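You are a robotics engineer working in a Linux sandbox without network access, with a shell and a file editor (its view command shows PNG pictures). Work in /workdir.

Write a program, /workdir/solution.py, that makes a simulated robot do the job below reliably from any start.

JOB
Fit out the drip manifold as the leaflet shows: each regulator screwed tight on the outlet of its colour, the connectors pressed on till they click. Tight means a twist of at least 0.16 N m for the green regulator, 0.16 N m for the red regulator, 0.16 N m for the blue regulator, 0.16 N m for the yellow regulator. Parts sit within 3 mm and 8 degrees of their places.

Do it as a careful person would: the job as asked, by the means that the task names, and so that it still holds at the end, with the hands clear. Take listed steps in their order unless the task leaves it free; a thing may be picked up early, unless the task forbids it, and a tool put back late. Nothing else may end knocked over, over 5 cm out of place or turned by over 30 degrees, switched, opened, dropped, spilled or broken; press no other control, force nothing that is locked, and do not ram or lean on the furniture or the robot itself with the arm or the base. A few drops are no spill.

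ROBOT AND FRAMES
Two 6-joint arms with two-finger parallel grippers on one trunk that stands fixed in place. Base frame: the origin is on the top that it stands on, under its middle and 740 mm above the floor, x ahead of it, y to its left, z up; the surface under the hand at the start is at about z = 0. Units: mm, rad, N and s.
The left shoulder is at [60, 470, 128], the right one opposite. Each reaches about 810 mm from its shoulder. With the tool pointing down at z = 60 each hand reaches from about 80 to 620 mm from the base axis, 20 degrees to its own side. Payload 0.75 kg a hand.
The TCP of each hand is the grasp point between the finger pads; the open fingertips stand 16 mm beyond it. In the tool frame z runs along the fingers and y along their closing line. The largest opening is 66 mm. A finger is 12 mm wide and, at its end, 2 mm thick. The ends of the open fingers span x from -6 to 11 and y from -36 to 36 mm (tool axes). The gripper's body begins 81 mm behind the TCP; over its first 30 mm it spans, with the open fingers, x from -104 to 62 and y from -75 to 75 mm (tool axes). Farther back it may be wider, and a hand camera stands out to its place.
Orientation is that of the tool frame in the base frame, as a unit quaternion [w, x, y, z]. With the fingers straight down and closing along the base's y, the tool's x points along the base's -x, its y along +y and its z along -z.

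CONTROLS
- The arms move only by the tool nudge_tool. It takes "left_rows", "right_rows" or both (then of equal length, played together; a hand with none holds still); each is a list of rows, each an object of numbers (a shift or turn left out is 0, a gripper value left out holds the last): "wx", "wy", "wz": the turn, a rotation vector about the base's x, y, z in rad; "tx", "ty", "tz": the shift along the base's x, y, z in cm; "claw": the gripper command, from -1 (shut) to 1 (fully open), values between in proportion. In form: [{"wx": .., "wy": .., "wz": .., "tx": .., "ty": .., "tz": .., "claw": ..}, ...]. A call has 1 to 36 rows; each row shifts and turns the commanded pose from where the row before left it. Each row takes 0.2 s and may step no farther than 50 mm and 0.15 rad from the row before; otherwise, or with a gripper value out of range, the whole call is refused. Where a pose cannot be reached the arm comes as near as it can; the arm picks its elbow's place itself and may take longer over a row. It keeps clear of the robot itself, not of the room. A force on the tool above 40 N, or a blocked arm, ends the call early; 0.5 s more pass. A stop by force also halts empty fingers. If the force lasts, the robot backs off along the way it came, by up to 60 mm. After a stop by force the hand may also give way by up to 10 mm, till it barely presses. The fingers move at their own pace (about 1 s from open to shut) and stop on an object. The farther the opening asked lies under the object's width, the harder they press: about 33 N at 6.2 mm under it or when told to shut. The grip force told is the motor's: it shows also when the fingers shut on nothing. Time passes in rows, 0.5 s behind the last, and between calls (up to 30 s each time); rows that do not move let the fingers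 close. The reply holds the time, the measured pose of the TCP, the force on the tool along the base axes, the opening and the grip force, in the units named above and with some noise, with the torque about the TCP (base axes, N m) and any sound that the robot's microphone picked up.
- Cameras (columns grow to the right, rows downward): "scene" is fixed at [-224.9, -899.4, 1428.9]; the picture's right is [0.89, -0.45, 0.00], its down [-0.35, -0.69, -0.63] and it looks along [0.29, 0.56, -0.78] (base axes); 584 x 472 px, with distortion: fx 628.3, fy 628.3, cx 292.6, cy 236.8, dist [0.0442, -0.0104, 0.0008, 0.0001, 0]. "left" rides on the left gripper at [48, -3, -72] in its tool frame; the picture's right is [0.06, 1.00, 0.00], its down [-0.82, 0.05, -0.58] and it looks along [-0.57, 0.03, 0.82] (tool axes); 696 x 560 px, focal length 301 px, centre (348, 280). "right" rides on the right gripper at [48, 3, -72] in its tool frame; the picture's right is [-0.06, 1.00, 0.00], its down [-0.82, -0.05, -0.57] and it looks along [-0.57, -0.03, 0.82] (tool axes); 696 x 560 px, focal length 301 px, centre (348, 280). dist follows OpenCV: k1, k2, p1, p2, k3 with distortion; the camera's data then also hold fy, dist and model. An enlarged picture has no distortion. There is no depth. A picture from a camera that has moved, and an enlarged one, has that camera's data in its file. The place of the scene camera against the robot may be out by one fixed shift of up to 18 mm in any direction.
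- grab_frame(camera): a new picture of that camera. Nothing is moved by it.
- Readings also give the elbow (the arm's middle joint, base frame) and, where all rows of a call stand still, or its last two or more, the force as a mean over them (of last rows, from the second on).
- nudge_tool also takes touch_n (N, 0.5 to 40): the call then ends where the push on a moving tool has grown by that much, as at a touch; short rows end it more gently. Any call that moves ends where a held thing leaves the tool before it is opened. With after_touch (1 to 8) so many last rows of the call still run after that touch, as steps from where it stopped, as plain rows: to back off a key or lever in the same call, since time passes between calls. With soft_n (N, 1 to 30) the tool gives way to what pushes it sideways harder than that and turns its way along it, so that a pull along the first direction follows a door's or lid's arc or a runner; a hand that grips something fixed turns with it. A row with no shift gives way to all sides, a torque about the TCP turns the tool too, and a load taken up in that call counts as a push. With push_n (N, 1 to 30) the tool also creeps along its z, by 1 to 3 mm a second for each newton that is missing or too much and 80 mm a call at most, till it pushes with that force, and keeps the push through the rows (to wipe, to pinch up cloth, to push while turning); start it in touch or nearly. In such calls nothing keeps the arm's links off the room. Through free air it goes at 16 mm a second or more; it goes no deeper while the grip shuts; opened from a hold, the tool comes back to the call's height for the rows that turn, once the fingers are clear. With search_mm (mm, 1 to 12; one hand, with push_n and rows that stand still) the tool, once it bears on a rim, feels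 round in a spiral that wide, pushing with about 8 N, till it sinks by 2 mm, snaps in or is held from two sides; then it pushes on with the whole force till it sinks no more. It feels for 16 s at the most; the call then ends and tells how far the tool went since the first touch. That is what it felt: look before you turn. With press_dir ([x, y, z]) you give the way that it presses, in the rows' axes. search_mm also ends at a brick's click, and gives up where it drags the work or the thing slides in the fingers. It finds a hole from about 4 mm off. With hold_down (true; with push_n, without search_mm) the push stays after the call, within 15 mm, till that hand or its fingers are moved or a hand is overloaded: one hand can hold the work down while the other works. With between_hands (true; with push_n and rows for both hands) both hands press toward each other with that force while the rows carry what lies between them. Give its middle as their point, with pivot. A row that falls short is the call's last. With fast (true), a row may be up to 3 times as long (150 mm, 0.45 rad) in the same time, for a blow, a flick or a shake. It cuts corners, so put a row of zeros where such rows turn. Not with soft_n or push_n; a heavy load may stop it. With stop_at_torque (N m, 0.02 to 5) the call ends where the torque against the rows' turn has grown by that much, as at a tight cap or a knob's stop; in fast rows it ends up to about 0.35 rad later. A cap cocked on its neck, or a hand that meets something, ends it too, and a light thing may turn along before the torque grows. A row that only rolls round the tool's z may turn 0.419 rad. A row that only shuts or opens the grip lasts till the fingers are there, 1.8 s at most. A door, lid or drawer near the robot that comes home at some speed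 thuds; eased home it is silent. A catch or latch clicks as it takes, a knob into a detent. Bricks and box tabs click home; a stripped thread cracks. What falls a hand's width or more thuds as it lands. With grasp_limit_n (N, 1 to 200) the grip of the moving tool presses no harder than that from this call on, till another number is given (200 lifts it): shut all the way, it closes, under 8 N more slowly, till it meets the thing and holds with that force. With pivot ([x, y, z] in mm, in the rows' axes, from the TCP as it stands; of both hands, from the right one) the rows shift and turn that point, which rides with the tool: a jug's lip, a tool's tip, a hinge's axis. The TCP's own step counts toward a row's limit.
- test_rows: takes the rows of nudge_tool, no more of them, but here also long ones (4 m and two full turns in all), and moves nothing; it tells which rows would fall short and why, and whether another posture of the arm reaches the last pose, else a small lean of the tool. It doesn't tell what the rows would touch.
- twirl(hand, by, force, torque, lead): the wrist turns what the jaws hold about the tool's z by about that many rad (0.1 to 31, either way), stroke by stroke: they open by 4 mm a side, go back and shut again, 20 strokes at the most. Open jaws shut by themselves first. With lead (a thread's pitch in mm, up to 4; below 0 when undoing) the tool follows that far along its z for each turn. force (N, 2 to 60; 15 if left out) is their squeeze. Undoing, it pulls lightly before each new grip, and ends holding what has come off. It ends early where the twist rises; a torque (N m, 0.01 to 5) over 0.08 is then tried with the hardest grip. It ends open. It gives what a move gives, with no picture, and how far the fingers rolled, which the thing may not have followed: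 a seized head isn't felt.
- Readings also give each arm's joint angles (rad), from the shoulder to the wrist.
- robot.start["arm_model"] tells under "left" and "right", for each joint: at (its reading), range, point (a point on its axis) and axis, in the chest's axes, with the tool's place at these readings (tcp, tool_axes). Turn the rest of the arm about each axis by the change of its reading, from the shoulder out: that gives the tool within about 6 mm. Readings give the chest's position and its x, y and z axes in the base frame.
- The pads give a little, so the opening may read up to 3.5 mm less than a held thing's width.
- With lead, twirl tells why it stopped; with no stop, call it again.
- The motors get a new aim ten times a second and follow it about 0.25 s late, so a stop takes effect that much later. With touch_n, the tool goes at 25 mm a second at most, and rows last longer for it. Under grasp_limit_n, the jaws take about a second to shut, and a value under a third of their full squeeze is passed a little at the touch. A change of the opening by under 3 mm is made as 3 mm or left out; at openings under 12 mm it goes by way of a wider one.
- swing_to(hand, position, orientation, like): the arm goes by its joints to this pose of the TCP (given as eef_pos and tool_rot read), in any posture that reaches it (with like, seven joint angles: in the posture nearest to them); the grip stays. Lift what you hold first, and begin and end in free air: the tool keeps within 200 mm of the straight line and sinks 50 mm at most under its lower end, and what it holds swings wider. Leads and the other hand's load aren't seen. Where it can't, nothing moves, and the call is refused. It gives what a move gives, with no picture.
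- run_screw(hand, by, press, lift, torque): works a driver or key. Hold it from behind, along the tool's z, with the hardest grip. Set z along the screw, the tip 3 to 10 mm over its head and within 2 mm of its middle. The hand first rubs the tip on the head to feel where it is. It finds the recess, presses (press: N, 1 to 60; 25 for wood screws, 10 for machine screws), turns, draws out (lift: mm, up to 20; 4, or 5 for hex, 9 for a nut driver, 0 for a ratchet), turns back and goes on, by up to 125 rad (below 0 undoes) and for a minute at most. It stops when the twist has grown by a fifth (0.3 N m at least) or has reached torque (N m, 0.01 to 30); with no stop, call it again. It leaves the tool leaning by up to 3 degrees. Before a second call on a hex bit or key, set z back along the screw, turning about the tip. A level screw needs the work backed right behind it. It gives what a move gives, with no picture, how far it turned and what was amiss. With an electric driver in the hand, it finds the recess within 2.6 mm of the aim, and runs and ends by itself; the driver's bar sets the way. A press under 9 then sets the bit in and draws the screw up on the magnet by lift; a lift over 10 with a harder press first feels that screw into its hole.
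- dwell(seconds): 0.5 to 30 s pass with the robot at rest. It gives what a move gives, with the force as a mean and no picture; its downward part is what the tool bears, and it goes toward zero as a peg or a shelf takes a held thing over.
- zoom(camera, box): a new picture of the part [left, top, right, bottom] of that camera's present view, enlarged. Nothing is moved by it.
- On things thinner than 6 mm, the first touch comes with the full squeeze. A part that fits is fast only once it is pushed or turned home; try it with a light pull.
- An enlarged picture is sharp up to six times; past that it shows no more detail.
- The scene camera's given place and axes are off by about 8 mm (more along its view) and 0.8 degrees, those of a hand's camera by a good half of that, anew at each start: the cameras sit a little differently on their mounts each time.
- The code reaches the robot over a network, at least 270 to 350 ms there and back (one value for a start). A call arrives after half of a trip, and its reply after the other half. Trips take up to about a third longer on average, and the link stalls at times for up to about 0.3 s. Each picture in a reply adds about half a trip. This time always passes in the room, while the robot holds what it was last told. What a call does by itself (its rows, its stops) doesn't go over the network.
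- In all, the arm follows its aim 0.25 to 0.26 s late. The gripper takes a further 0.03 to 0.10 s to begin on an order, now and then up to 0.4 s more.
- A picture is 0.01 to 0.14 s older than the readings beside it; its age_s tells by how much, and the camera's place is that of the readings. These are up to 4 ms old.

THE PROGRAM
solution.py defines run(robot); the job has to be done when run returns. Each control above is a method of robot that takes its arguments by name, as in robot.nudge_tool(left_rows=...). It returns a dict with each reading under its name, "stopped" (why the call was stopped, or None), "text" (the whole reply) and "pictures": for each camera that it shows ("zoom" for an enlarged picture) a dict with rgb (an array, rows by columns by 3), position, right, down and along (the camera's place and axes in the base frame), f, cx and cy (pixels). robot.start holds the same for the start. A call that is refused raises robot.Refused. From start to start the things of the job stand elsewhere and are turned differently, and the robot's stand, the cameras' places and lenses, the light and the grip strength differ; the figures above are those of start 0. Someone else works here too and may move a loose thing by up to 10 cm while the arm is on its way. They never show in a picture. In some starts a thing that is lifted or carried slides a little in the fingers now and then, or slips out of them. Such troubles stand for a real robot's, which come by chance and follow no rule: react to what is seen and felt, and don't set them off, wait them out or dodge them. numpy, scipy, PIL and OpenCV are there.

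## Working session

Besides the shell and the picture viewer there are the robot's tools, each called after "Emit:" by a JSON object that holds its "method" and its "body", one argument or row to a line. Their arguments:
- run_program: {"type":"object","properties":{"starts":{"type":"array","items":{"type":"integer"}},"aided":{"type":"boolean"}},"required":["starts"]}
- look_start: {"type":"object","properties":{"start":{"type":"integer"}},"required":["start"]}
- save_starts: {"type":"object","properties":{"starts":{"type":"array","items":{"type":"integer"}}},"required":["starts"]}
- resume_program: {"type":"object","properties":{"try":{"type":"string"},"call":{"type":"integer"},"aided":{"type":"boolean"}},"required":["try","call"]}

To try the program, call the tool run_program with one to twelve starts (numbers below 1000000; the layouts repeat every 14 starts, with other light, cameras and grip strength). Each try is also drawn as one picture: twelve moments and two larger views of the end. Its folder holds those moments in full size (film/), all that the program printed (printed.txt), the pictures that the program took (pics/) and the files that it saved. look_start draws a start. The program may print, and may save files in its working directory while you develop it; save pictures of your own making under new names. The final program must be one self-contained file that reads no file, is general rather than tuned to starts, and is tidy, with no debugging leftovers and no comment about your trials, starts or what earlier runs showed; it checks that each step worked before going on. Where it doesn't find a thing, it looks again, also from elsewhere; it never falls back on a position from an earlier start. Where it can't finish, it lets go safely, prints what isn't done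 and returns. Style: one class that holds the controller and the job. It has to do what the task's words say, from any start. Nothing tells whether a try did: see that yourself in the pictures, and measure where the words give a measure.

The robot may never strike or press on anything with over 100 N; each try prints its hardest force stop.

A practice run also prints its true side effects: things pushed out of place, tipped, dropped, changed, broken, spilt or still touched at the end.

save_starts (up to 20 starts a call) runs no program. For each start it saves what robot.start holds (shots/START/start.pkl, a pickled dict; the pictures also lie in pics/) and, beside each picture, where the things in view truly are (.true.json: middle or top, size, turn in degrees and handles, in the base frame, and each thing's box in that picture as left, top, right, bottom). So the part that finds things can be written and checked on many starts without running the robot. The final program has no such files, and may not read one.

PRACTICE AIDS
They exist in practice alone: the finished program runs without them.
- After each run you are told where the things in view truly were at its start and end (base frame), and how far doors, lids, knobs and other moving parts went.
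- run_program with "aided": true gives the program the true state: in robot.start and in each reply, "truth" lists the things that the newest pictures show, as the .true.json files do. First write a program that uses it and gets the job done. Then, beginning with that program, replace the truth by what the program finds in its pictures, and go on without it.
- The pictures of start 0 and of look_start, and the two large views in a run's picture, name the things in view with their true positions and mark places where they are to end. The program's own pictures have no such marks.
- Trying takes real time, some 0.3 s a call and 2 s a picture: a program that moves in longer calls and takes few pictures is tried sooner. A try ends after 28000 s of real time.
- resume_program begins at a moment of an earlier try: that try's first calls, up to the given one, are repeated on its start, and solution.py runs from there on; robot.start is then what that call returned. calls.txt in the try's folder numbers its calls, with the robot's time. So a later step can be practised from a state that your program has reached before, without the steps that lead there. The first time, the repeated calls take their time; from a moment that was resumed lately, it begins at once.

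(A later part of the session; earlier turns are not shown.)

```bash
cd /workdir; ls -la . dev runs; wc -l dev/*.py; cat solution.py
```

```text
.:
total 32
drwxr-xr-x  7 agent agent 4096 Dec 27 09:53 .
drwxr-xr-x 22 root  root  4096 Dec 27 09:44 ..
drwxr-xr-x  3 agent agent 4096 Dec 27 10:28 dev
drwxr-xr-x  2 agent agent 4096 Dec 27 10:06 pics
drwxr-xr-x 11 agent agent 4096 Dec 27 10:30 runs
drwxr-xr-x 16 agent agent 4096 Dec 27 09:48 shots
-rw-r--r--  1 agent agent 2371 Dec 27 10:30 solution.py
drwxr-xr-x  3 agent agent 4096 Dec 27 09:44 start0

dev:
total 593752
drwxr-xr-x 3 agent agent      4096 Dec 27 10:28 .
drwxr-xr-x 7 agent agent      4096 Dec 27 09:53 ..
drwxr-xr-x 2 agent agent      4096 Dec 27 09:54 __pycache__
-rw-r--r-- 1 agent agent     13110 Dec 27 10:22 ba.log
-rw-r--r-- 1 agent agent      3766 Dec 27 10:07 ba.py
-rw-r--r-- 1 agent agent      2571 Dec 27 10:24 ba2.py
-rw-r--r-- 1 agent agent 225274544 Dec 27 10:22 data.pkl
-rw-r--r-- 1 agent agent 191305019 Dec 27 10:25 data2.pkl
-rw-r--r-- 1 agent agent 191305019 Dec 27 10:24 data3.pkl
-rw-r--r-- 1 agent agent      2620 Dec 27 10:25 dims.pkl
-rw-r--r-- 1 agent agent      1111 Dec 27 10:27 fing.py
-rw-r--r-- 1 agent agent      2186 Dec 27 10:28 fing2.py
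-rw-r--r-- 1 agent agent      1867 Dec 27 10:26 kin.py
-rw-r--r-- 1 agent agent      2037 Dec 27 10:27 kin2.py
-rw-r--r-- 1 agent agent      1055 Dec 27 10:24 models.py
-rw-r--r-- 1 agent agent       654 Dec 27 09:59 mont.py
-rw-r--r-- 1 agent agent      3869 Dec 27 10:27 mounts.pkl
-rw-r--r-- 1 agent agent      3192 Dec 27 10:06 ov.py
-rw-r--r-- 1 agent agent      1156 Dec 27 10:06 t1.py
-rw-r--r-- 1 agent agent       473 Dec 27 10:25 t2.py
-rw-r--r-- 1 agent agent       457 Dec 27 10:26 t3.py
-rw-r--r-- 1 agent agent      1789 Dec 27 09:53 util.py
-rw-r--r-- 1 agent agent      4771 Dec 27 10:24 vis.py

runs:
total 44
drwxr-xr-x 11 agent agent 4096 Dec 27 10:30 .
drwxr-xr-x  7 agent agent 4096 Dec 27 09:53 ..
drwxr-xr-x  4 agent agent 4096 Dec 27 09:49 002_start0
drwxr-xr-x  4 agent agent 4096 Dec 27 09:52 003_start0
drwxr-xr-x  4 agent agent 4096 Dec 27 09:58 004_start0
drwxr-xr-x  4 agent agent 4096 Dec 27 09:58 004_start2
drwxr-xr-x  4 agent agent 4096 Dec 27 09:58 004_start4
drwxr-xr-x  4 agent agent 4096 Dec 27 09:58 004_start7
drwxr-xr-x  4 agent agent 4096 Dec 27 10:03 005_start5
drwxr-xr-x  4 agent agent 4096 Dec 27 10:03 005_start8
drwxr-xr-x  4 agent agent 4096 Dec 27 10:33 006_start8
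   67 dev/ba.py
   45 dev/ba2.py
   19 dev/fing.py
   38 dev/fing2.py
   27 dev/kin.py
   37 dev/kin2.py
   10 dev/models.py
   12 dev/mont.py
   58 dev/ov.py
   15 dev/t1.py
   11 dev/t2.py
    6 dev/t3.py
   33 dev/util.py
   79 dev/vis.py
  457 total
import sys; sys.path.insert(0,'/workdir/dev')
from util import *
np.set_printoptions(precision=1,suppress=True,linewidth=150)
def run(robot):
    g=Rig(robot); h='left'
    g.go('right',[300,-330,260],down(0))
    for P in ([280,140,150],[280,-20,150],[230,260,120]):
        P=np.array(P,float)
        g.go(h,P,down(0)); g.call('swing_to',hand=h,position=list(P),orientation=[0,0,1,0])
        cmd=[np.zeros(6)]
        def path(pts,tag):
            rows=[]
            for p in pts:
                p=np.r_[p,np.zeros(6-len(p))]; d=p-cmd[0]; cmd[0]=p
                rows.append(dict(zip(('tx','ty','tz','wx','wy','wz'),map(float,np.r_[d[:3]/10,d[3:]]))))
            t=g.r['t']; g.call('nudge_tool',left_rows=rows); p,R=g.pose(h)
            print(tag,'err',p-P-cmd[0][:3],np.degrees(Rot.from_matrix(R@DOWN.T).as_rotvec()),np.array(g.r['left_contact_force']),'dt %.1f'%(g.r['t']-t))
        print(P); path([[0,0,0]],'still')
        rad=(P-[60,470,0])*[1,1,0]; rad/=np.linalg.norm(rad); tan=np.array([-rad[1],rad[0],0]); up=np.array([0,0,1.])
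        rng=np.random.default_rng(0)
        for k in range(4):
            o=np.r_[rng.uniform(-2,2,2),0]
            path([o+up*12+tan*6,o+up*12+tan*6,o+up*8+tan*4,o+up*4+tan*2,o,o],'slant')
            if k>1:
                g.call('dwell',seconds=1.0); print('   dwell',g.pose(h)[0]-P-cmd[0][:3])
                path([o-up*3,o-up*6,o-up*9],'   down9'); path([o-up*12,o-up*15,o-up*18],'   down18')
        for k in range(4):
            o=np.r_[rng.uniform(-2,2,2),0]
            path([o+up*12,o+up*12,o+up*8,o+up*4,o,o],'vert')
        for k in range(4):
            o=np.r_[rng.uniform(-2,2,2),0]
            path([o+a*(up*1+tan*.8+rad*.3) for a in (8,-6,4.5,-3.3,2.4,-1.7,1.1,-.6,0)],'dither')
            if k>1: path([o-up*3,o-up*6,o-up*9],'   down9')
        g.go(h,P+[0,0,40],down(0))
    g.go(h,[200,100,200],down(0))
    for X in ([140,0,150],[140,0,30],[110,0,30],[80,0,30],[390,0,100],[390,0,130]):
        d=(np.array(X)-g.pose(h)[0])/10
        print(X,g.call('test_rows',left_rows=[dict(tx=d[0],ty=d[1],tz=d[2])])['text'])
    g.go(h,[140,0,200],down(0)); g.go(h,[140,0,60],down(0)); g.pic('scene'); g.pic('left')
    p=g.pic('scene'); d=np.array([140,0,120])-p['position']; z=d@p['along']; u=p['cx']+p['f']*(d@p['right'])/z; v=p['cy']+p['f']*(d@p['down'])/z
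    g.pic('scene',[u-120,v-100,u+120,v+100])
```

```bash
cd /workdir/dev; cat util.py vis.py models.py
```

```text
import numpy as np, pickle, time
from scipy.spatial.transform import Rotation as Rot
def q2R(q): return Rot.from_quat([q[1],q[2],q[3],q[0]]).as_matrix()
def R2q(R):
    q=Rot.from_matrix(R).as_quat(); return [float(q[3]),float(q[0]),float(q[1]),float(q[2])]
DOWN=np.diag([-1.,1,-1])
def down(yaw,lean=0): return Rot.from_euler('z',yaw).as_matrix()@Rot.from_euler('y',lean).as_matrix()@DOWN
class Rig:
    def __init__(s,robot):
        s.robot=robot; s.r=robot.start; s.log=[]; s.n=0
    def call(s,name,**kw):
        r=getattr(s.robot,name)(**kw); s.n+=1
        if 'left_eef_pos' in r: s.r=r
        return r
    def pose(s,h): return np.array(s.r[h+'_eef_pos']),q2R(s.r[h+'_tool_rot'])
    def rows(s,dp,w,step=40,claw=None):
        n=int(max(1,np.ceil(np.linalg.norm(dp)/step),np.ceil(np.linalg.norm(w)/0.14)))
        row=dict(zip(('tx','ty','tz','wx','wy','wz'),[float(v) for v in np.r_[np.array(dp)/10,w]/n]))
        if claw is not None: row['claw']=claw
        return [row]*n
    def go(s,h,p,R,it=1,step=40,claw=None):
        for i in range(it):
            p0,R0=s.pose(h)
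            r=s.call('nudge_tool',**{h+'_rows':s.rows(np.array(p)-p0,Rot.from_matrix(R@R0.T).as_rotvec(),step,claw)})
            if r['stopped']: print('STOP',r['stopped'])
        return r
    def claw(s,h,c,**kw): return s.call('nudge_tool',**{h+'_rows':[{'claw':c}]},**kw)
    def pic(s,cam,box=None,tag=''):
        r=s.call('grab_frame',camera=cam) if box is None else s.call('zoom',camera=cam,box=[int(b) for b in box])
        p=list(r['pictures'].values())[0]
        s.log.append(dict(cam=cam,box=box,tag=tag,pic=p,n=s.n,truth=r.get('truth'),read={k:v for k,v in s.r.items() if k not in('pictures','text','truth')}))
        return p
    def save(s): pickle.dump(s.log,open('log.pkl','wb'))
import numpy as np, cv2
from types import SimpleNamespace as NS
from scipy.spatial.transform import Rotation as Rot
def unit(v): return v/np.linalg.norm(v,axis=-1,keepdims=True)
def rotm(w): return Rot.from_rotvec(w).as_matrix()
def camera(p):
    R=np.stack([p['right'],p['down'],p['along']],1).astype(float); u,_,vt=np.linalg.svd(R)
    return NS(C=np.array(p['position'],float),R=u@vt,f=p['f'],c=np.array([p['cx'],p['cy']],float)-0.5,shape=p['rgb'].shape[:2])
def project(cam,X):
    q=(X-cam.C)@cam.R; z=np.maximum(q[...,2:],1e-3)
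    return cam.c+cam.f*q[...,:2]/z, q[...,2]
def lathe(prof):
    a=np.array(prof,float); d=np.diff(a[:,:2],axis=0); n=unit(np.stack([d[:,1],-d[:,0]],1))
    g=np.zeros((int((a[:,1].max()+4)*4),int((a[:,0].max()+2)*4)),np.uint8)
    pts=a[:,:2].copy(); pts[pts[:,0]==0,0]=-3
    cv2.fillPoly(g,[np.round((pts+[0,2])*4*16).astype(np.int32)],1,shift=4)
    e=0.45+0.3*a[:,2].max()
    g=cv2.distanceTransform(g,cv2.DIST_L2,3)>4*e
    return NS(a=a,n=n,grid=g,r=a[:,0].max(),h=a[:,1].max())
def hidden(shape,o,A,P,C):
    p=(P-o)@A; d=unit((C-o)@A-p); mid=np.array([0,0,shape.h/2]); rad=np.hypot(shape.r,shape.h/2)
    s0=((mid-p)*d).sum(1); near=np.linalg.norm(p+s0[:,None]*d-mid,axis=1)<rad
    out=np.zeros(len(P),bool)
    if near.any():
        s=s0[near,None]+np.arange(-rad,rad,0.8); X=p[near,None]+s[...,None]*d[near,None]
        i=np.clip(((X[...,2]+2)*4).astype(int),0,shape.grid.shape[0]-1); j=np.minimum((np.hypot(X[...,0],X[...,1])*4).astype(int),shape.grid.shape[1]-1)
        out[near]=(shape.grid[i,j]&(s>0.5)).any(1)
    return out
def samples(shape,step):
    a=shape.a; rings=[];sides=[]
    for k in range(1,len(a)-1):
        r,z,rho,mark,side=a[k]; n1,n2=shape.n[k-1],shape.n[k]
        if mark>0:
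            ctr=np.array([r,z])-rho*(n1+n2)/(1+n1@n2); cv=n1[0]*n2[1]-n1[1]*n2[0]>0.05
            rings+=[(*ctr,rho,*n1,*n2,t,mark,cv,k) for t in np.linspace(-np.pi,np.pi,int(2*np.pi*r/step),endpoint=False)]
        if side and abs(n2[0])>0.3:
            L=np.linalg.norm(a[k+1,:2]-a[k,:2])
            sides+=[(*(a[k,:2]*(1-u)+a[k+1,:2]*u),*n2,sg,k,u) for u in np.arange(rho+step/2,L-a[k+1,2],step)/L for sg in(1,-1)]
    return np.array(rings),np.array(sides).reshape(-1,7)
def outline(shape,o,A,C,step=1.0):
    step=min((0.7,1,1.4,2,2.8,4),key=lambda s:abs(s-step))
    if not hasattr(shape,'cache'): shape.cache={}
    if step not in shape.cache: shape.cache[step]=samples(shape,step)
    g,sd=shape.cache[step]
    c=(C-o)@A; D=max(np.hypot(c[0],c[1]),1e-6); base=np.arctan2(c[1],c[0])
    n1,n2=g[:,3:5],g[:,5:7]; v=unit(np.stack([D*np.cos(g[:,7])-g[:,0],c[2]-g[:,1]],1)); f1,f2=(v*n1).sum(1),(v*n2).sum(1)
    sil=(f1*f2<0)&(g[:,9]>0); n=np.stack([v[:,1],-v[:,0]],1); n*=np.sign((n*(n1+n2)).sum(1)+1e-9)[:,None]
    q=g[:,:2]+g[:,2:3]*np.where(sil[:,None],n,unit(n1+n2)); ok=sil|((g[:,8]>1)&(f1>0.12)&(f2>0.12)); z=0*f1
    ct=(sd[:,0]-sd[:,3]*(c[2]-sd[:,1])/sd[:,2])/D; k2=np.abs(ct)<0.98
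    m=np.r_[np.c_[q,g[:,7],z,z,z+1,g[:,10],z,~sil][ok],np.c_[sd[:,:2],sd[:,4]*np.arccos(np.clip(ct,-1,1)),-sd[:,3],sd[:,2],0*ct,sd[:,5:7],0*ct+2][k2]]
    th=m[:,2]+base
    er=np.stack([np.cos(th),np.sin(th),0*th],1); et=np.stack([-np.sin(th),np.cos(th),0*th],1); ez=np.array([0,0,1.])
    P=(m[:,:1]*er+m[:,1:2]*ez)@A.T+o; T=(m[:,3:4]*er+m[:,4:5]*ez+m[:,5:6]*et)@A.T
    ok=~hidden(shape,o,A,P,C)
    return NS(P=P[ok],T=T[ok],k=m[ok,6].astype(int),u=m[ok,7],kind=m[ok,8].astype(int),er=(er@A.T)[ok])
def feat(rgb,sig=0.8):
    x=cv2.GaussianBlur(rgb.astype(np.float32),(0,0),sig)
    M=np.array([[.33,.33,.33],[.8,-.8,0],[.45,.45,-.9]],np.float32)
    return x@M.T
def sample(img,uv):
    sh=uv.shape[:-1]; uv=uv.reshape(-1,2).astype(np.float32); n=len(uv); pad=(-n)%1000
    uv=np.concatenate([uv,np.zeros((pad,2),np.float32)]).reshape(-1,1000,2)
    out=cv2.remap(img,uv[...,0],uv[...,1],cv2.INTER_LINEAR,borderMode=cv2.BORDER_REPLICATE)
    return out.reshape((-1,)+img.shape[2:])[:n].reshape(sh+img.shape[2:])
def normals(cam,P,T):
    uv,z=project(cam,P); t=unit(project(cam,P+0.05*T)[0]-uv+1e-12); n=np.stack([t[:,1],-t[:,0]],1)
    q=(uv-cam.c)/cam.f
    g=np.c_[n,-(n*q).sum(1)]*(cam.f/z)[:,None]@cam.R.T
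    return uv,n,g,z
def search(F,uv,n,R):
    s=np.arange(-R-1,R+1.01,0.5); t=np.stack([-n[:,1],n[:,0]],1)
    prof=sum(sample(F,uv[:,None]+s[None,:,None]*n[:,None]+k*t[:,None]) for k in(-1.3,0,1.3))/3
    e=np.linalg.norm(prof[:,2:]-prof[:,:-2],axis=2); s=s[1:-1]
    pk=(e[:,1:-1]>=e[:,:-2])&(e[:,1:-1]>e[:,2:])
    rel=e/(prof[:,1:-1,0]+35)
    sc=pk*np.sqrt(rel[:,1:-1])*np.exp(-0.5*(s[1:-1]/(0.8*R))**2)
    j=sc.argmax(1)+1; i=np.arange(len(j)); a,b,c=e[i,j-1],e[i,j],e[i,j+1]
    d=s[j]+0.25*(a-c)/np.minimum(a-2*b+c,-1e-6)
    return np.where(sc.max(1)>0,d,0), np.where(sc.max(1)>0,rel[i,j],0)
PROF=dict(
strainer=[(0,0,0,0,0),(8,0,1,1,1),(8,3,0,0,0),(7.3,3.1,0,0,0),(7.3,26.4,0,0,0),(8,26.5,0,2,1),(8,30.7,0,1,0),(6.7,32,0,1,0),(0,32,0,0,0)],
collar=[(10,0,0,0,0),(12.5,0,1,1,1),(12.5,12,1.2,1,0),(8.5,12,1.2,1,0),(8.5,0,1,1,0),(10,0,0,0,0)],
regulator=[(0,0,0,0,0),(17.6,0,0.5,1,1),(18,22,0.5,1,0),(17,22.1,0,0,1),(17,46,1,1,0),(15.5,46,0,2,0),(15.5,49.5,1,1,0),(7.7,49.5,0,0,1),(7.7,62.2,0,0,0),(8.2,62.3,0,2,0),(8.2,64,0,2,0),(7.7,64.1,0,0,1),(7.7,66.4,0,1,0),(6.1,69,0,1,0),(0,69,0,0,0)],
connector=[(0,0,0,0,0),(14.4,0,0.3,1,1),(14.5,19,0,1,0),(13,20.1,0,2,1),(13.2,33,0,1,0),(6.3,35,0,0,1),(6.6,51.5,0,1,1),(5.2,57,0,1,0),(0,57,0,0,0)],
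outlet=[(0,0,0,0,0),(17.2,0,1.5,1,1),(17.2,7,1.5,1,0),(13,7,0,2,1),(13,22,1.5,1,0),(9,22,1.5,1,0),(9,6,0,0,0),(0,6,0,0,0)],
)
OUT_X=280; OUT_Z=69; PITCH=80
# plate z, label x0,x1, half width, inner x0,x1, half width, plate far x, plate half length, tab near x, far x, half width, tab z
FLAT=dict(z=25,lx0=-57,lx1=-37.5,lw=31,ix0=-52,ix1=-42.5,iw=26,px=45,tx0=-36,tx1=36,tw=7,tz=26.5,pl=175,pz=25,px0=-60)
```

```bash
cd /workdir/dev; cat kin.py kin2.py fing.py fing2.py
```

```text
from ba import *
np.set_printoptions(linewidth=170,suppress=True,precision=2)
data=pickle.load(open('data2.pkl','rb'))
def axes(model,q):
    R=np.eye(3); t=np.zeros(3); P=[];A=[]
    for j in (0,1,3,4,5,6):
        a=R@unit(np.array(model['axis'][j])); p=R@np.array(model['point'][j])+t; P.append(p); A.append(a)
        Q=rotm(a*(q[j]-model['at'][j])); R=Q@R; t=Q@(t-p)+p
    return np.array(P)+[0,0,128],np.array(A),R@np.array(model['tcp'])+t+[0,0,128]
if __name__=='__main__':
  for run in sorted(set(d.run for d in data)):
    st=pickle.load(open(f"../shots/{run.split('start')[1]}/start.pkl",'rb'))
    for h in('left','right'):
        V=[d for d in data if d.run==run and d.h==h and d.sc>0.68 and d.l['tag']!='nearz' and d.n>800]
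        Hs=[];ys=[];Ws=[]
        for d in V:
            c0=camera(d.l['pic']); rd=d.l['read']; P,A,tcp=axes(st['arm_model'][h],rd[h+'_joint angles']); Rt=q2R(rd[h+'_tool_rot'])
            J=np.r_[np.cross(A,c0.C-P).T,A.T]
            tq=np.array([np.cross(P[4]-P[1],[0,0,-1])@A[1],np.cross(P[4]-P[2],[0,0,-1])@A[2],np.cross(tcp-P[4],[0,0,-1])@A[4]])/400
            M=np.block([[Rt,np.zeros((3,3))],[np.zeros((3,3)),Rt]])
            Hs.append(np.c_[J,J[:,[1,2,4]]*tq,M,np.eye(6)[:,:3]]); ys.append(np.r_[d.cam.C-c0.C,Rot.from_matrix(d.cam.R@c0.R.T).as_rotvec()])
            Ws.append(np.linalg.inv(np.linalg.inv(d.H)*4+np.diag([.3**2]*3+[.002**2]*3)))
        sd=np.r_[[.02]*3,[.05]*3,[.02]*3,[4]*3,[.01]*3,[3]*3]
        th=np.linalg.solve(sum(H.T@W@H for H,W in zip(Hs,Ws))+np.diag(sd**-2.),sum(H.T@W@y for H,W,y in zip(Hs,Ws,ys)))
        res=np.array([y-H@th for H,y in zip(Hs,ys)]); res[:,3:]*=57.3
        print(run,h,len(V),'off',th[:6]*57.3,'sag',th[6:9]*57.3,'cam',th[9:12],th[12:15]*57.3,'base',th[15:]); print('    rms',np.sqrt((res**2).mean(0)),'max',np.abs(res).max(0))
        if run=='004_start7': print(res)
from kin import *
from scipy.optimize import least_squares
def nominal(h):
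    s=1 if h=='left' else -1
    al=unit(np.array([-0.5733,0.0345*s,0.8186])); ri=np.array([0.060*s,0.998,0]); ri=unit(ri-al*(al@ri))
    return np.array([47.7,-2.7*s,-71.8]),np.stack([ri,np.cross(al,ri),al],1)
def predict(th,P,A,p,R,h):
    tq=np.zeros(6)
    for j,k in((1,4),(2,4)): tq[j]=np.cross(P[k]-P[j],[0,0,-1])@A[j]/400
    dq=th[:6]+tq*np.r_[0,th[6:8],0,0,0]
    for j in range(5,-1,-1):
        Q=rotm(A[j]*dq[j]); p=Q@(p-P[j])+P[j]; R=Q@R
    m,M=nominal(h)
    return p+th[14:17]+R@(m+th[8:11]),R@rotm(th[11:14])@M
out={}
if __name__=='__main__':
  for run in sorted(set(d.run for d in data)):
    st=pickle.load(open(f"../shots/{run.split('start')[1]}/start.pkl",'rb'))
    for h in('left','right'):
        V=[d for d in data if d.run==run and d.h==h and d.sc>0.68 and d.l['tag']!='nearz' and d.n>800]
        if len(V)<8: continue
        for d in V:
            rd=d.l['read']; d.P,d.A,_=axes(st['arm_model'][h],rd[h+'_joint angles']); d.R=q2R(rd[h+'_tool_rot']); d.p=np.array(rd[h+'_eef_pos'])
            d.L=np.linalg.cholesky(np.linalg.inv(np.linalg.inv(d.H)*4+np.diag([.3**2]*3+[.002**2]*3)))
        def res(th):
            o=[]
            for d in V:
                C,R=predict(th,d.P,d.A,d.p,d.R,h); o.append(np.r_[d.cam.C-C,Rot.from_matrix(d.cam.R@R.T).as_rotvec()])
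            return np.array(o)
        for sb in (0.3,10):
            sd=np.r_[[.04]*3,[.06]*3,[.02]*2,[5]*3,[.01]*3,[sb]*3]
            r=least_squares(lambda th:np.r_[np.concatenate([d.L.T@e for d,e in zip(V,res(th))]),th/sd],np.zeros(17),x_scale=sd,loss='soft_l1'); th=r.x
            e=res(th); e[:,3:]*=57.3; cov=np.linalg.inv(r.jac.T@r.jac)
            print(run,h,'off',th[:6]*57.3,'sag',th[6:8]*57.3,'cam',th[8:11],th[11:14]*57.3,'base',th[14:],'cost %.0f'%r.cost)
        print('    rms',np.sqrt((e**2).mean(0)),'sd cam',np.sqrt(np.diag(cov))[8:14]*[1,1,1,57,57,57])
        out[run,h]=(th[8:14],cov[8:14,8:14])
  pickle.dump(out,open('mounts.pkl','wb'))
from kin2 import *
mounts=pickle.load(open('mounts.pkl','rb'))
def mcam(pic,h,m):
    cam=camera(pic); c,M=nominal(h); cam.C=c+m[:3]; cam.R=rotm(m[3:])@M; return cam
# params: A(3) B(3) D(x,y at z=-25) A2(3) E(x,z at y=25)
def segs(f,gap):
    A=f[0:3];B=f[3:6];D=np.r_[f[6:8],-30];A2=f[8:11];E=np.r_[f[11],14,f[12]]
    P=[];T=[]
    for s in(1,-1):
        for a,b,u in((A,B,np.linspace(.15,.85,14)),(B,D,np.linspace(.03,1,50)**1.0),(A2,E,np.linspace(.08,1,30))):
            X=a+u[:,None]*(b-a); X[:,1]=s*(X[:,1]+gap/2); P.append(X); T.append(np.tile(unit(b-a)*[1,s,1],(len(u),1)))
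    return np.concatenate(P),np.concatenate(T)
if __name__=='__main__':
    L=pickle.load(open('../runs/004_start0/log.pkl','rb')); l=[l for l in L if l['cam']=='right' and l['tag']=='claw'][0]
    cam=mcam(l['pic'],'right',mounts['004_start0','right'][0])
    def hit(u,y):
        d=cam.R@np.r_[(np.array(u)-cam.c)/cam.f,1]; return cam.C+d*(y-cam.C[1])/d[1]
    for a,b in (((257,226),(468,214)),((263,252),(462,241)),((180,510),(580,507))): print(hit(a,-33),hit(b,33))
    print(hit((100,287),-33-20),hit((650,256),33+20))
from fing import *
f=np.array([8.7,0,16,-0.8,0,16,-9,0,8.7,1,16,13.3,-10.])
cams=[]
for (run,h),(m,cov) in mounts.items():
    if not run.startswith('004'): continue
    L=pickle.load(open(f'../runs/{run}/log.pkl','rb'))
    pics=[(l['pic'],l['read'][h+'_finger_gap'],feat(l['pic']['rgb'])) for l in L if l['cam']==h and l['tag'] in('claw','clawz') and l['read'][h+'_finger_gap']>10]
    c=NS(run=run,h=h,m0=m,W=np.linalg.inv(cov+np.diag([.2**2,.2**2,100,0,0,.01**2])),m=m.copy(),pics=pics); cams.append(c)
    pic,gap,F=pics[0]; P,T=segs(f,gap); best=(-1,)
    g=cv2.GaussianBlur(pic['rgb'].astype(np.float32).mean(2),(0,0),1)
    for dz in np.arange(-14,14,1.):
      for dy in(-2,-1,0,1,2):
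        for dx in(-2,0,2):
            cam=mcam(pic,h,m+[dx,dy,dz,0,0,0]); uv,n,_,_=normals(cam,P,T); sc=np.abs(np.log(sample(g,uv+2*n)+20)-np.log(sample(g,uv-2*n)+20)).mean()
            if sc>best[0]: best=(sc,np.array([dx,dy,dz,0,0,0]))
    c.m=m+best[1]
nf=len(f); f0=f.copy()
for R in (14,10,8,6,4,3,3,3,3,3):
    n=nf+6*len(cams); H=np.zeros((n,n)); b=np.zeros(n); rs=[]
    for i,c in enumerate(cams):
        sl=slice(nf+6*i,nf+6*i+6)
        for pic,gap,F in c.pics:
            cam=mcam(pic,c.h,c.m); P,T=segs(f,gap); uv,nn,g,z=normals(cam,P,T); d,st=search(F,uv,nn,R)
            ok=(uv>4).all(1)&(uv<[690,555]).all(1)&(st>0.1)
            J=np.zeros((len(d),n)); J[:,sl]=-np.c_[g,np.cross(P-cam.C,g)]
            for j in range(nf): J[:,j]=((segs(f+np.eye(nf)[j],gap)[0]-P)*g).sum(1)
            w=ok/(1+(d/(R/3))**2)**2; H+=J.T@(J*w[:,None]); b+=J.T@(w*d); rs.append(d[ok])
        H[sl,sl]+=c.W; b[sl]-=c.W@(c.m-c.m0)
    lam=np.full(nf,0.1); lam[2]=1e5; H[:nf,:nf]+=np.diag(lam); b[:nf]-=lam*(f-f0)
    dx=np.linalg.solve(H,b); f+=dx[:nf]
    for i,c in enumerate(cams): c.m=c.m+dx[nf+6*i:nf+6*i+6]
    print(R,np.median(np.abs(np.concatenate(rs))),f)
print(np.sqrt(np.diag(np.linalg.inv(H)))[:nf])
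for c in cams: print(c.run,c.h,c.m*[1,1,1,57.3,57.3,57.3],(c.m-c.m0)*[1,1,1,57.3,57.3,57.3])
ims=[]
for c in cams[:2]:
    for pic,gap,F in c.pics[0:2]+c.pics[5:6]: ims.append(draw(pic['rgb'].copy(),project(mcam(pic,c.h,c.m),segs(f,gap)[0])[0]))
mont(ims,3,'../pics/a.png',600)
```

```bash
cd /workdir/dev; cat ov.py ba.py ba2.py mont.py; cat ../shots/0/pics/*scene.true.json | head -c 3000; ls ../shots/0 ../shots/0/pics
```

```text
import sys,pickle; sys.path.insert(0,'/workdir/dev')
from vis import *; from mont import *; import models
SH={k:lathe(v) for k,v in models.PROF.items()}
def world(y0):
    W=[]
    for x in (230,300,370,440):
        W+=[('strainer',[x,245+y0,9]),('regulator',[x,320+y0,9]),('collar',[x,-240+y0,9]),('connector',[x,-305+y0,9])]
    W+=[('outlet',[models.OUT_X,y0+models.PITCH*k,models.OUT_Z]) for k in(-1.5,-.5,.5,1.5)]
    return [(k,np.array(o,float)) for k,o in W]
def contours(cam,W,step=1.0,kinds=None):
    out=[]
    for i,(k,o) in enumerate(W):
        uv,z=project(cam,o+[0,0,SH[k].h/2]); m=cam.f*35/max(z,1)
        if z<30 or uv[0]<-m or uv[1]<-m or uv[0]>cam.shape[1]+m or uv[1]>cam.shape[0]+m: continue
        e=outline(SH[k],o,np.eye(3),cam.C,max(step,2.0*z/cam.f)); ok=np.ones(len(e.P),bool)
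        for j,(k2,o2) in enumerate(W):
            if j!=i and np.linalg.norm(o2-o)<110: ok&=~hidden(SH[k2],o2,np.eye(3),e.P,cam.C)
        uv,z=project(cam,e.P); ok&=(uv>4).all(1)&(uv<np.array(cam.shape[::-1])-5).all(1)
        e=NS(**{a:b[ok] for a,b in vars(e).items()}); e.name=k; e.i=i; e.o=o
        if len(e.P): out.append(e)
    return out
def draw(rgb,uv,col=(0,255,255),s=1):
    for u in uv: cv2.circle(rgb,tuple(np.round(((u+0.5)*s-0.5)*16).astype(int)),10,col,-1,cv2.LINE_AA,4)
    return rgb
def coarse(F,cam,W,rng):
    E=contours(cam,W,2.0)
    if not E: return
    P=np.concatenate([e.P for e in E]); T=np.concatenate([e.T for e in E]); uv,n,g,z=normals(cam,P,T)
    k=max(1,rng/25); G=cv2.GaussianBlur(F,(0,0),k*0.7); gx=cv2.Sobel(G,-1,1,0)*k/8; gy=cv2.Sobel(G,-1,0,1)*k/8
    gg=np.concatenate([gx,gy],2); best=(-1,None)
    ds=np.arange(-rng,rng+.1,k*1.3); D=(P-cam.C)@cam.R
    for a in ds:
        Rs=Rot.from_rotvec(np.stack([np.full_like(ds,a),ds,0*ds],1)/cam.f).as_matrix()
        q=np.einsum('nj,mjk->mnk',D,Rs); u=cam.c+cam.f*q[...,:2]/q[...,2:]
        s=sample(gg[...,:3].copy(),u)*n[:,:1]+sample(gg[...,3:].copy(),u)*n[:,1:]
        sc=np.minimum(np.linalg.norm(s,axis=2),0.08).mean(1); j=sc.argmax()
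        if sc[j]>best[0]: best=(sc[j],Rs[j])
    cam.R=cam.R@best[1]
def refine(F,cam,W,Rs=(10,7,5,4,3,2.5),prior=(5,0.03),mask=None):
    x=np.zeros(6)
    for R in Rs:
        E=contours(cam,W)
        if not E: return None
        P=np.concatenate([e.P for e in E]); T=np.concatenate([e.T for e in E]); uv,n,g,z=normals(cam,P,T)
        d,st=search(F,uv,n,R); J=-np.c_[g,np.cross(P-cam.C,g)]; L=np.diag([prior[0]**-2.]*3+[prior[1]**-2.]*3)
        w0=np.clip(st/0.08,0,1)**2; dx=np.zeros(6)
        if mask is not None: w0=w0*(sample(mask,uv)<0.5)
        for it in range(5):
            r=d-J@dx; w=w0/(1+(r/(R/3))**2)**2/4
            dx=np.linalg.solve(J.T@(J*w[:,None])+L,J.T@(w*d)-L@x)
        x+=dx; cam.C=cam.C+dx[:3]; cam.R=rotm(dx[3:])@cam.R
    return NS(E=E,d=d-J@dx,w=w*4,w0=w0,J=J,g=g,uv=uv,n=n)
if __name__=='__main__':
    L=pickle.load(open('runs/005_start8/log.pkl','rb')); W=world(-30); ims=[]
    for l in [l for l in L if l['tag']=='z']:
        cam=camera(l['pic']); F=feat(l['pic']['rgb']); coarse(F,cam,W,90); r=refine(F,cam,W,prior=(3,0.01))
        ims.append(draw(l['pic']['rgb'].copy(),r.uv))
    mont(ims,3,'pics/a.png')
from ov import *
import ov, copy, os
from util import q2R
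G=dict(models.FLAT); G.update(ox=models.OUT_X,oz=models.OUT_Z,pitch=models.PITCH,oy=0.)
PR={k:np.array(v,float) for k,v in models.PROF.items()}
def world(y0,G=G):
    W=[]
    for x in (230,300,370,440):
        W+=[('strainer',[x,245+y0,9]),('regulator',[x,320+y0,9]),('collar',[x,-240+y0,9]),('connector',[x,-305+y0,9])]
    W+=[('outlet',[G['ox'],y0+G['oy']+G['pitch']*k,G['oz']]) for k in(-1.5,-.5,.5,1.5)]
    return [(k,np.array(o,float)) for k,o in W]
def flat(y0,G):
    S=[]
    def rect(x0,x1,y,w,z): S.extend([((x0,y-w,z),(x0,y+w,z)),((x1,y-w,z),(x1,y+w,z)),((x0,y-w,z),(x1,y-w,z)),((x0,y+w,z),(x1,y+w,z))])
    for k in(-1.5,-.5,.5,1.5):
        rect(G['lx0'],G['lx1'],k*G['pitch'],G['lw'],G['z']); rect(G['ix0'],G['ix1'],k*G['pitch'],G['iw'],G['z'])
    N=[20,20,7,7,16,16,3,3]*4
    S.append(((G['px'],-170,G['pz']),(G['px'],170,G['pz']))); N.append(80)
    P=[];T=[]
    for (a,b),n in zip(S,N):
        a=np.array(a,float);b=np.array(b,float); u=(np.arange(n)+1)/(n+1)
        P.append(a+u[:,None]*(b-a)); T.append(np.tile(unit(b-a),(n,1)))
    return np.concatenate(P)+[G['ox'],y0+G['oy'],0],np.concatenate(T)
def pipe_hides(P,C,y0):
    a=P[:,[0,2]]-[G['ox'],46]; d=unit(C[[0,2]]-P[:,[0,2]]); s=-(a*d).sum(1)
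    return (s>0)&(np.linalg.norm(a+s[:,None]*d,axis=1)<24)
_c=ov.contours
Y0=[0]
def contours(cam,W,step=1.0):
    E=_c(cam,W,step); P,T=flat(Y0[0],G); uv,z=project(cam,P)
    ok=(uv>4).all(1)&(uv<np.array(cam.shape[::-1])-5).all(1)&(z>30)&~pipe_hides(P,cam.C,Y0[0])
    for k,o in W:
        if k=='outlet': ok&=~hidden(SH[k],o,np.eye(3),P,cam.C)
    if ok.any(): E.append(NS(P=P[ok],T=T[ok],name='flat',ok=ok))
    for e in E:
        if e.name not in('flat','outlet'):
            ok=~(pipe_hides(e.P,cam.C,0)&(np.abs(e.P[:,1]-Y0[0])<200))
    return E
ov.contours=contours
def fmask(pic):
    m=(cv2.GaussianBlur(pic['rgb'],(0,0),1.5).max(2)<75).astype(np.uint8)
    H,Wd=m.shape; v,u=np.mgrid[:H,:Wd]; y=(v-pic['cy'])/pic['f']; x=(u-pic['cx'])/pic['f']
    return (y>-0.29+0.0*x)&(np.abs(x)>0.24-np.maximum(0,y)*0.0)
if __name__=='__main__':
    data=[]
    for run,y0 in (('004_start0',20),('004_start7',-30),('004_start2',20),('004_start4',-30),('005_start8',-30),('005_start5',20)):
        L=pickle.load(open(f'../runs/{run}/log.pkl','rb')); Y0[0]=y0; W=world(y0)
        for h in('left','right'):
            V=[l for l in L if l['cam']==h and l['tag'] in('view','near','nearz')]; last=None
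            for l in V:
                F=feat(l['pic']['rgb']); tcp=np.array(l['read'][h+'_eef_pos']); mask=fmask(l['pic']).astype(np.float32); F0=F
                best=None
                tries=[None] if l['tag']=='nearz' else [-0.08,-0.04,0,0.04,0.08]+([None] if last is not None else [])
                for yaw in tries:
                    cam=camera(l['pic']); c0=camera(l['pic'])
                    if yaw is None: cam.R=last[0]@cam.R; cam.C=cam.C+last[1]
                    else: Rz=rotm([0,0,yaw]); cam.R=Rz@cam.R; cam.C=tcp+Rz@(cam.C-tcp)
                    if l['tag']!='nearz': coarse(F,cam,W,36)
                    r=refine(F,cam,W,prior=(8,0.03),mask=mask)
                    if r is None: continue
                    sc=(r.w0*(np.abs(r.d)<0.8*(2 if l['tag']=='nearz' else 1))).sum()/max(1,(sample(mask,r.uv)<.5).sum())
                    if best is None or sc>best[0]: best=(sc,cam,len(r.d))
                if best is None: continue
                sc,cam,n=best; last=(cam.R@c0.R.T,cam.C-c0.C)
                print(run,h,l['tag'],'%.2f'%sc,n,np.round(last[1],1),np.round(np.degrees(Rot.from_matrix(last[0]).as_rotvec()),2),flush=True)
                data.append(NS(l=l,cam=cam,y0=y0,sc=sc,n=n,run=run,h=h))
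    pickle.dump(data,open('data.pkl','wb'))
from ba import *
import ba, sys
data=pickle.load(open(sys.argv[1],'rb'))
data=[d for d in data if d.sc>0.5 and d.n>150]
g_,pr_=pickle.load(open('dims.pkl','rb')); G.update(g_)
gk=['z','lx0','lx1','lw','ix0','ix1','iw','px','pz','ox','oz','pitch','oy']
idx={}; n=len(gk)
for k,v in PR.items(): idx[k]=n; n+=2*len(v)
PR0={k:v.copy() for k,v in PR.items()}; G0=dict(G)
for d in data: d.F=feat(d.l['pic']['rgb']); d.mask=fmask(d.l['pic']).astype(np.float32)
for it in range(int(sys.argv[2])):
    H=np.zeros((n,n)); b=np.zeros(n); scs=[]
    for d in data:
        Y0[0]=d.y0; W=world(d.y0); zoom=d.l['tag']=='nearz'
        r=refine(d.F,d.cam,W,Rs=(8,5) if zoom else (3,2.5),prior=(8,0.03),mask=d.mask)
        d.sc=(r.w0*(np.abs(r.d)<0.8*(2 if zoom else 1))).sum()/max(1,(sample(d.mask,r.uv)<.5).sum()); scs.append(d.sc); d.H=r.J.T@(r.J*r.w[:,None])
        Jd=np.zeros((len(r.d),n)); a=0; P0=flat(d.y0,G)[0]
        for e in r.E:
            m=len(e.P); g=r.g[a:a+m]; ii=np.arange(a,a+m); a+=m
            if e.name=='flat':
                for j,k in enumerate(gk):
                    G2=dict(G); G2[k]+=1; Jd[ii,j]=((flat(d.y0,G2)[0]-P0)[e.ok]*g).sum(1)
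                continue
            gr=(g*e.er).sum(1); o=idx[e.name]
            for kk,ww in((e.k,1-e.u),(e.k+1,e.u)):
                np.add.at(Jd,(ii,o+2*kk),ww*gr); np.add.at(Jd,(ii,o+2*kk+1),ww*g[:,2])
            if e.name=='outlet':
                Jd[ii,gk.index('ox')]=g[:,0]; Jd[ii,gk.index('oy')]=g[:,1]; Jd[ii,gk.index('pitch')]=g[:,1]*(e.i-17.5)
        w=r.w*(0.5 if zoom else 1); A=r.J.T@(r.J*w[:,None])+np.diag([1e-2]*3+[100]*3); B=r.J.T@(Jd*w[:,None])
        H+=Jd.T@(Jd*w[:,None])-B.T@np.linalg.solve(A,B); b+=Jd.T@(w*r.d)-B.T@np.linalg.solve(A,r.J.T@(w*r.d))
    lam=np.full(n,30.); dx=np.linalg.solve(H+np.diag(lam),b)
    for j,k in enumerate(gk): G[k]+=dx[j]
    for k,v in PR.items():
        dd=dx[idx[k]:idx[k]+2*len(v)].reshape(-1,2); hh=np.diag(H)[idx[k]:idx[k]+2*len(v)].reshape(-1,2)
        old=v.copy(); v[:,:2]+=dd
        for j in range(len(v)):
            for j2 in (j-1,j+1):
                if 0<=j2<len(v) and hh[j,1]<20 and hh[j2,1]>=20 and abs(PR0[k][j,1]-PR0[k][j2,1])<0.2: v[j,1]=v[j2,1]+PR0[k][j,1]-PR0[k][j2,1]
        if k=='collar': v[0,1]=v[-1,1]=(v[1,1]+v[-2,1])/2
        SH[k]=lathe(v)
    print(it,np.mean(scs),flush=True)
print({k:round(v,2) for k,v in G.items()})
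for k,v in PR.items(): print(k,[tuple(round(float(x),2) for x in r) for r in v])
for d in data: del d.F,d.mask
pickle.dump(data,open('data2.pkl','wb')); pickle.dump((G,PR),open('dims.pkl','wb'))
import numpy as np, cv2
def mont(ims,cols,path,w=None,labels=None):
    out=[]
    for k,i in enumerate(ims):
        if w: i=cv2.resize(i,(w,int(w*560/696)),interpolation=cv2.INTER_AREA)
        i=np.ascontiguousarray(i).copy()
        if labels: cv2.putText(i,str(labels[k]),(4,16),0,0.55,(255,255,255),3); cv2.putText(i,str(labels[k]),(4,16),0,0.55,(0,0,0),1)
        out.append(i)
    H=max(i.shape[0] for i in out); W=max(i.shape[1] for i in out)
    M=np.zeros((H*((len(out)+cols-1)//cols),W*cols,3),np.uint8)
    for k,i in enumerate(out): M[(k//cols)*H:(k//cols)*H+i.shape[0],(k%cols)*W:(k%cols)*W+i.shape[1]]=i
    cv2.imwrite(path,M[...,::-1])
{"time_s": 0.0, "things": [{"name": "gauze strainer", "centre": [230.0, 265.0, 25.0], "size": [16.0, 16.0, 32.0], "yaw": -90.0, "tilt": 0, "foot_top_z": [9.0, 41.0], "box": [245, 197, 251, 208]}, {"name": "sealing collar", "centre": [230.0, -220.0, 15.0], "size": [25.0, 25.0, 12.0], "yaw": -90.0, "tilt": 0, "foot_top_z": [9.0, 21.0]}, {"name": "gauze strainer", "centre": [300.0, 265.0, 25.0], "size": [16.0, 16.0, 32.0], "yaw": -90.0, "tilt": 0, "foot_top_z": [9.0, 41.0], "box": [267, 189, 273, 200]}, {"name": "sealing collar", "centre": [300.0, -220.0, 15.0], "size": [25.0, 25.0, 12.0], "yaw": -90.0, "tilt": 0, "foot_top_z": [9.0, 21.0]}, {"name": "gauze strainer", "centre": [370.0, 265.0, 25.0], "size": [16.0, 16.0, 32.0], "yaw": -90.0, "tilt": 0, "foot_top_z": [9.0, 41.0], "box": [288, 181, 293, 193]}, {"name": "sealing collar", "centre": [370.0, -220.0, 15.0], "size": [25.0, 25.0, 12.0], "yaw": -90.0, "tilt": 0, "foot_top_z": [9.0, 21.0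], "box": [371, 306, 381, 316]}, {"name": "gauze strainer", "centre": [440.0, 265.0, 25.0], "size": [16.0, 16.0, 32.0], "yaw": -90.0, "tilt": 0, "foot_top_z": [9.0, 41.0], "box": [308, 174, 313, 185]}, {"name": "sealing collar", "centre": [440.0, -220.0, 15.0], "size": [25.0, 25.0, 12.0], "yaw": -90.0, "tilt": 0, "foot_top_z": [9.0, 21.0], "box": [393, 296, 404, 305]}, {"name": "green regulator", "centre": [370.0, 340.0, 44.0], "size": [37.0, 37.0, 69.0], "yaw": -90.0, "tilt": 0, "foot_top_z": [9.0, 78.0], "box": [273, 157, 285, 179]}, {"name": "red regulator", "centre": [230.0, 340.0, 44.0], "size": [37.0, 37.0, 69.0], "yaw": -90.0, "tilt": 0, "foot_top_z": [9.0, 78.0], "box": [231, 172, 244, 194]}, {"name": "blue regulator", "centre": [440.0, 340.0, 44.0], "size": [37.0, 37.0, 69.0], "yaw": -90.0, "tilt": 0, "foot_top_z": [9.0, 78.0], "box": [293, 150, 303, 172]}, {"name": "yellow regulator", "centre": [300.0, 340.0, 44.0], "size": [37.0, 37.0, 69.0], "yaw": -90.0, "tilt": 0, "foot_top_z": [9.0, 78.0], "box": [252, 165, 265, 186]}, {"name": "hose connector", "centre": [230.0, -285.0, 38.0], "size": [30.0, 30.0, 57.0], "yaw": -90.0, "tilt": 0, "foot_top_z": [9.0, 66.0], "box": [338, 341, 348, 359]}, {"name": "hose connector", "centre": [300.0, -285.0, 38.0], "size": [30.0, 30.0, 57.0], "yaw": -90.0, "tilt": 0, "foot_top_z": [9.0, 66.0], "box": [360, 329, 372, 348]}, {"name": "hose connector", "centre": [370.0, -285.0, 38.0], "size": [30.0, 30.0, 57.0], "yaw": -90.0, "tilt": 0, "foot_top_z": [9.0, 66.0], "box": [384, 318, 397, 337]}, {"name": "hose connector", "centre": [440.0, -285.0, 38.0], "size": [30.0, 30.0, 57.0], "yaw": -90.0, "tilt": 0, "foot_top_z": [9.0, 66.0], "box": [406, 307, 419, 325]}]}../shots/0:
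pics
start.pkl

../shots/0/pics:
000_left.json
000_left.png
000_left.true.json
000_right.json
000_right.png
000_right.true.json
000_scene.json
000_scene.png
000_scene.true.json
```

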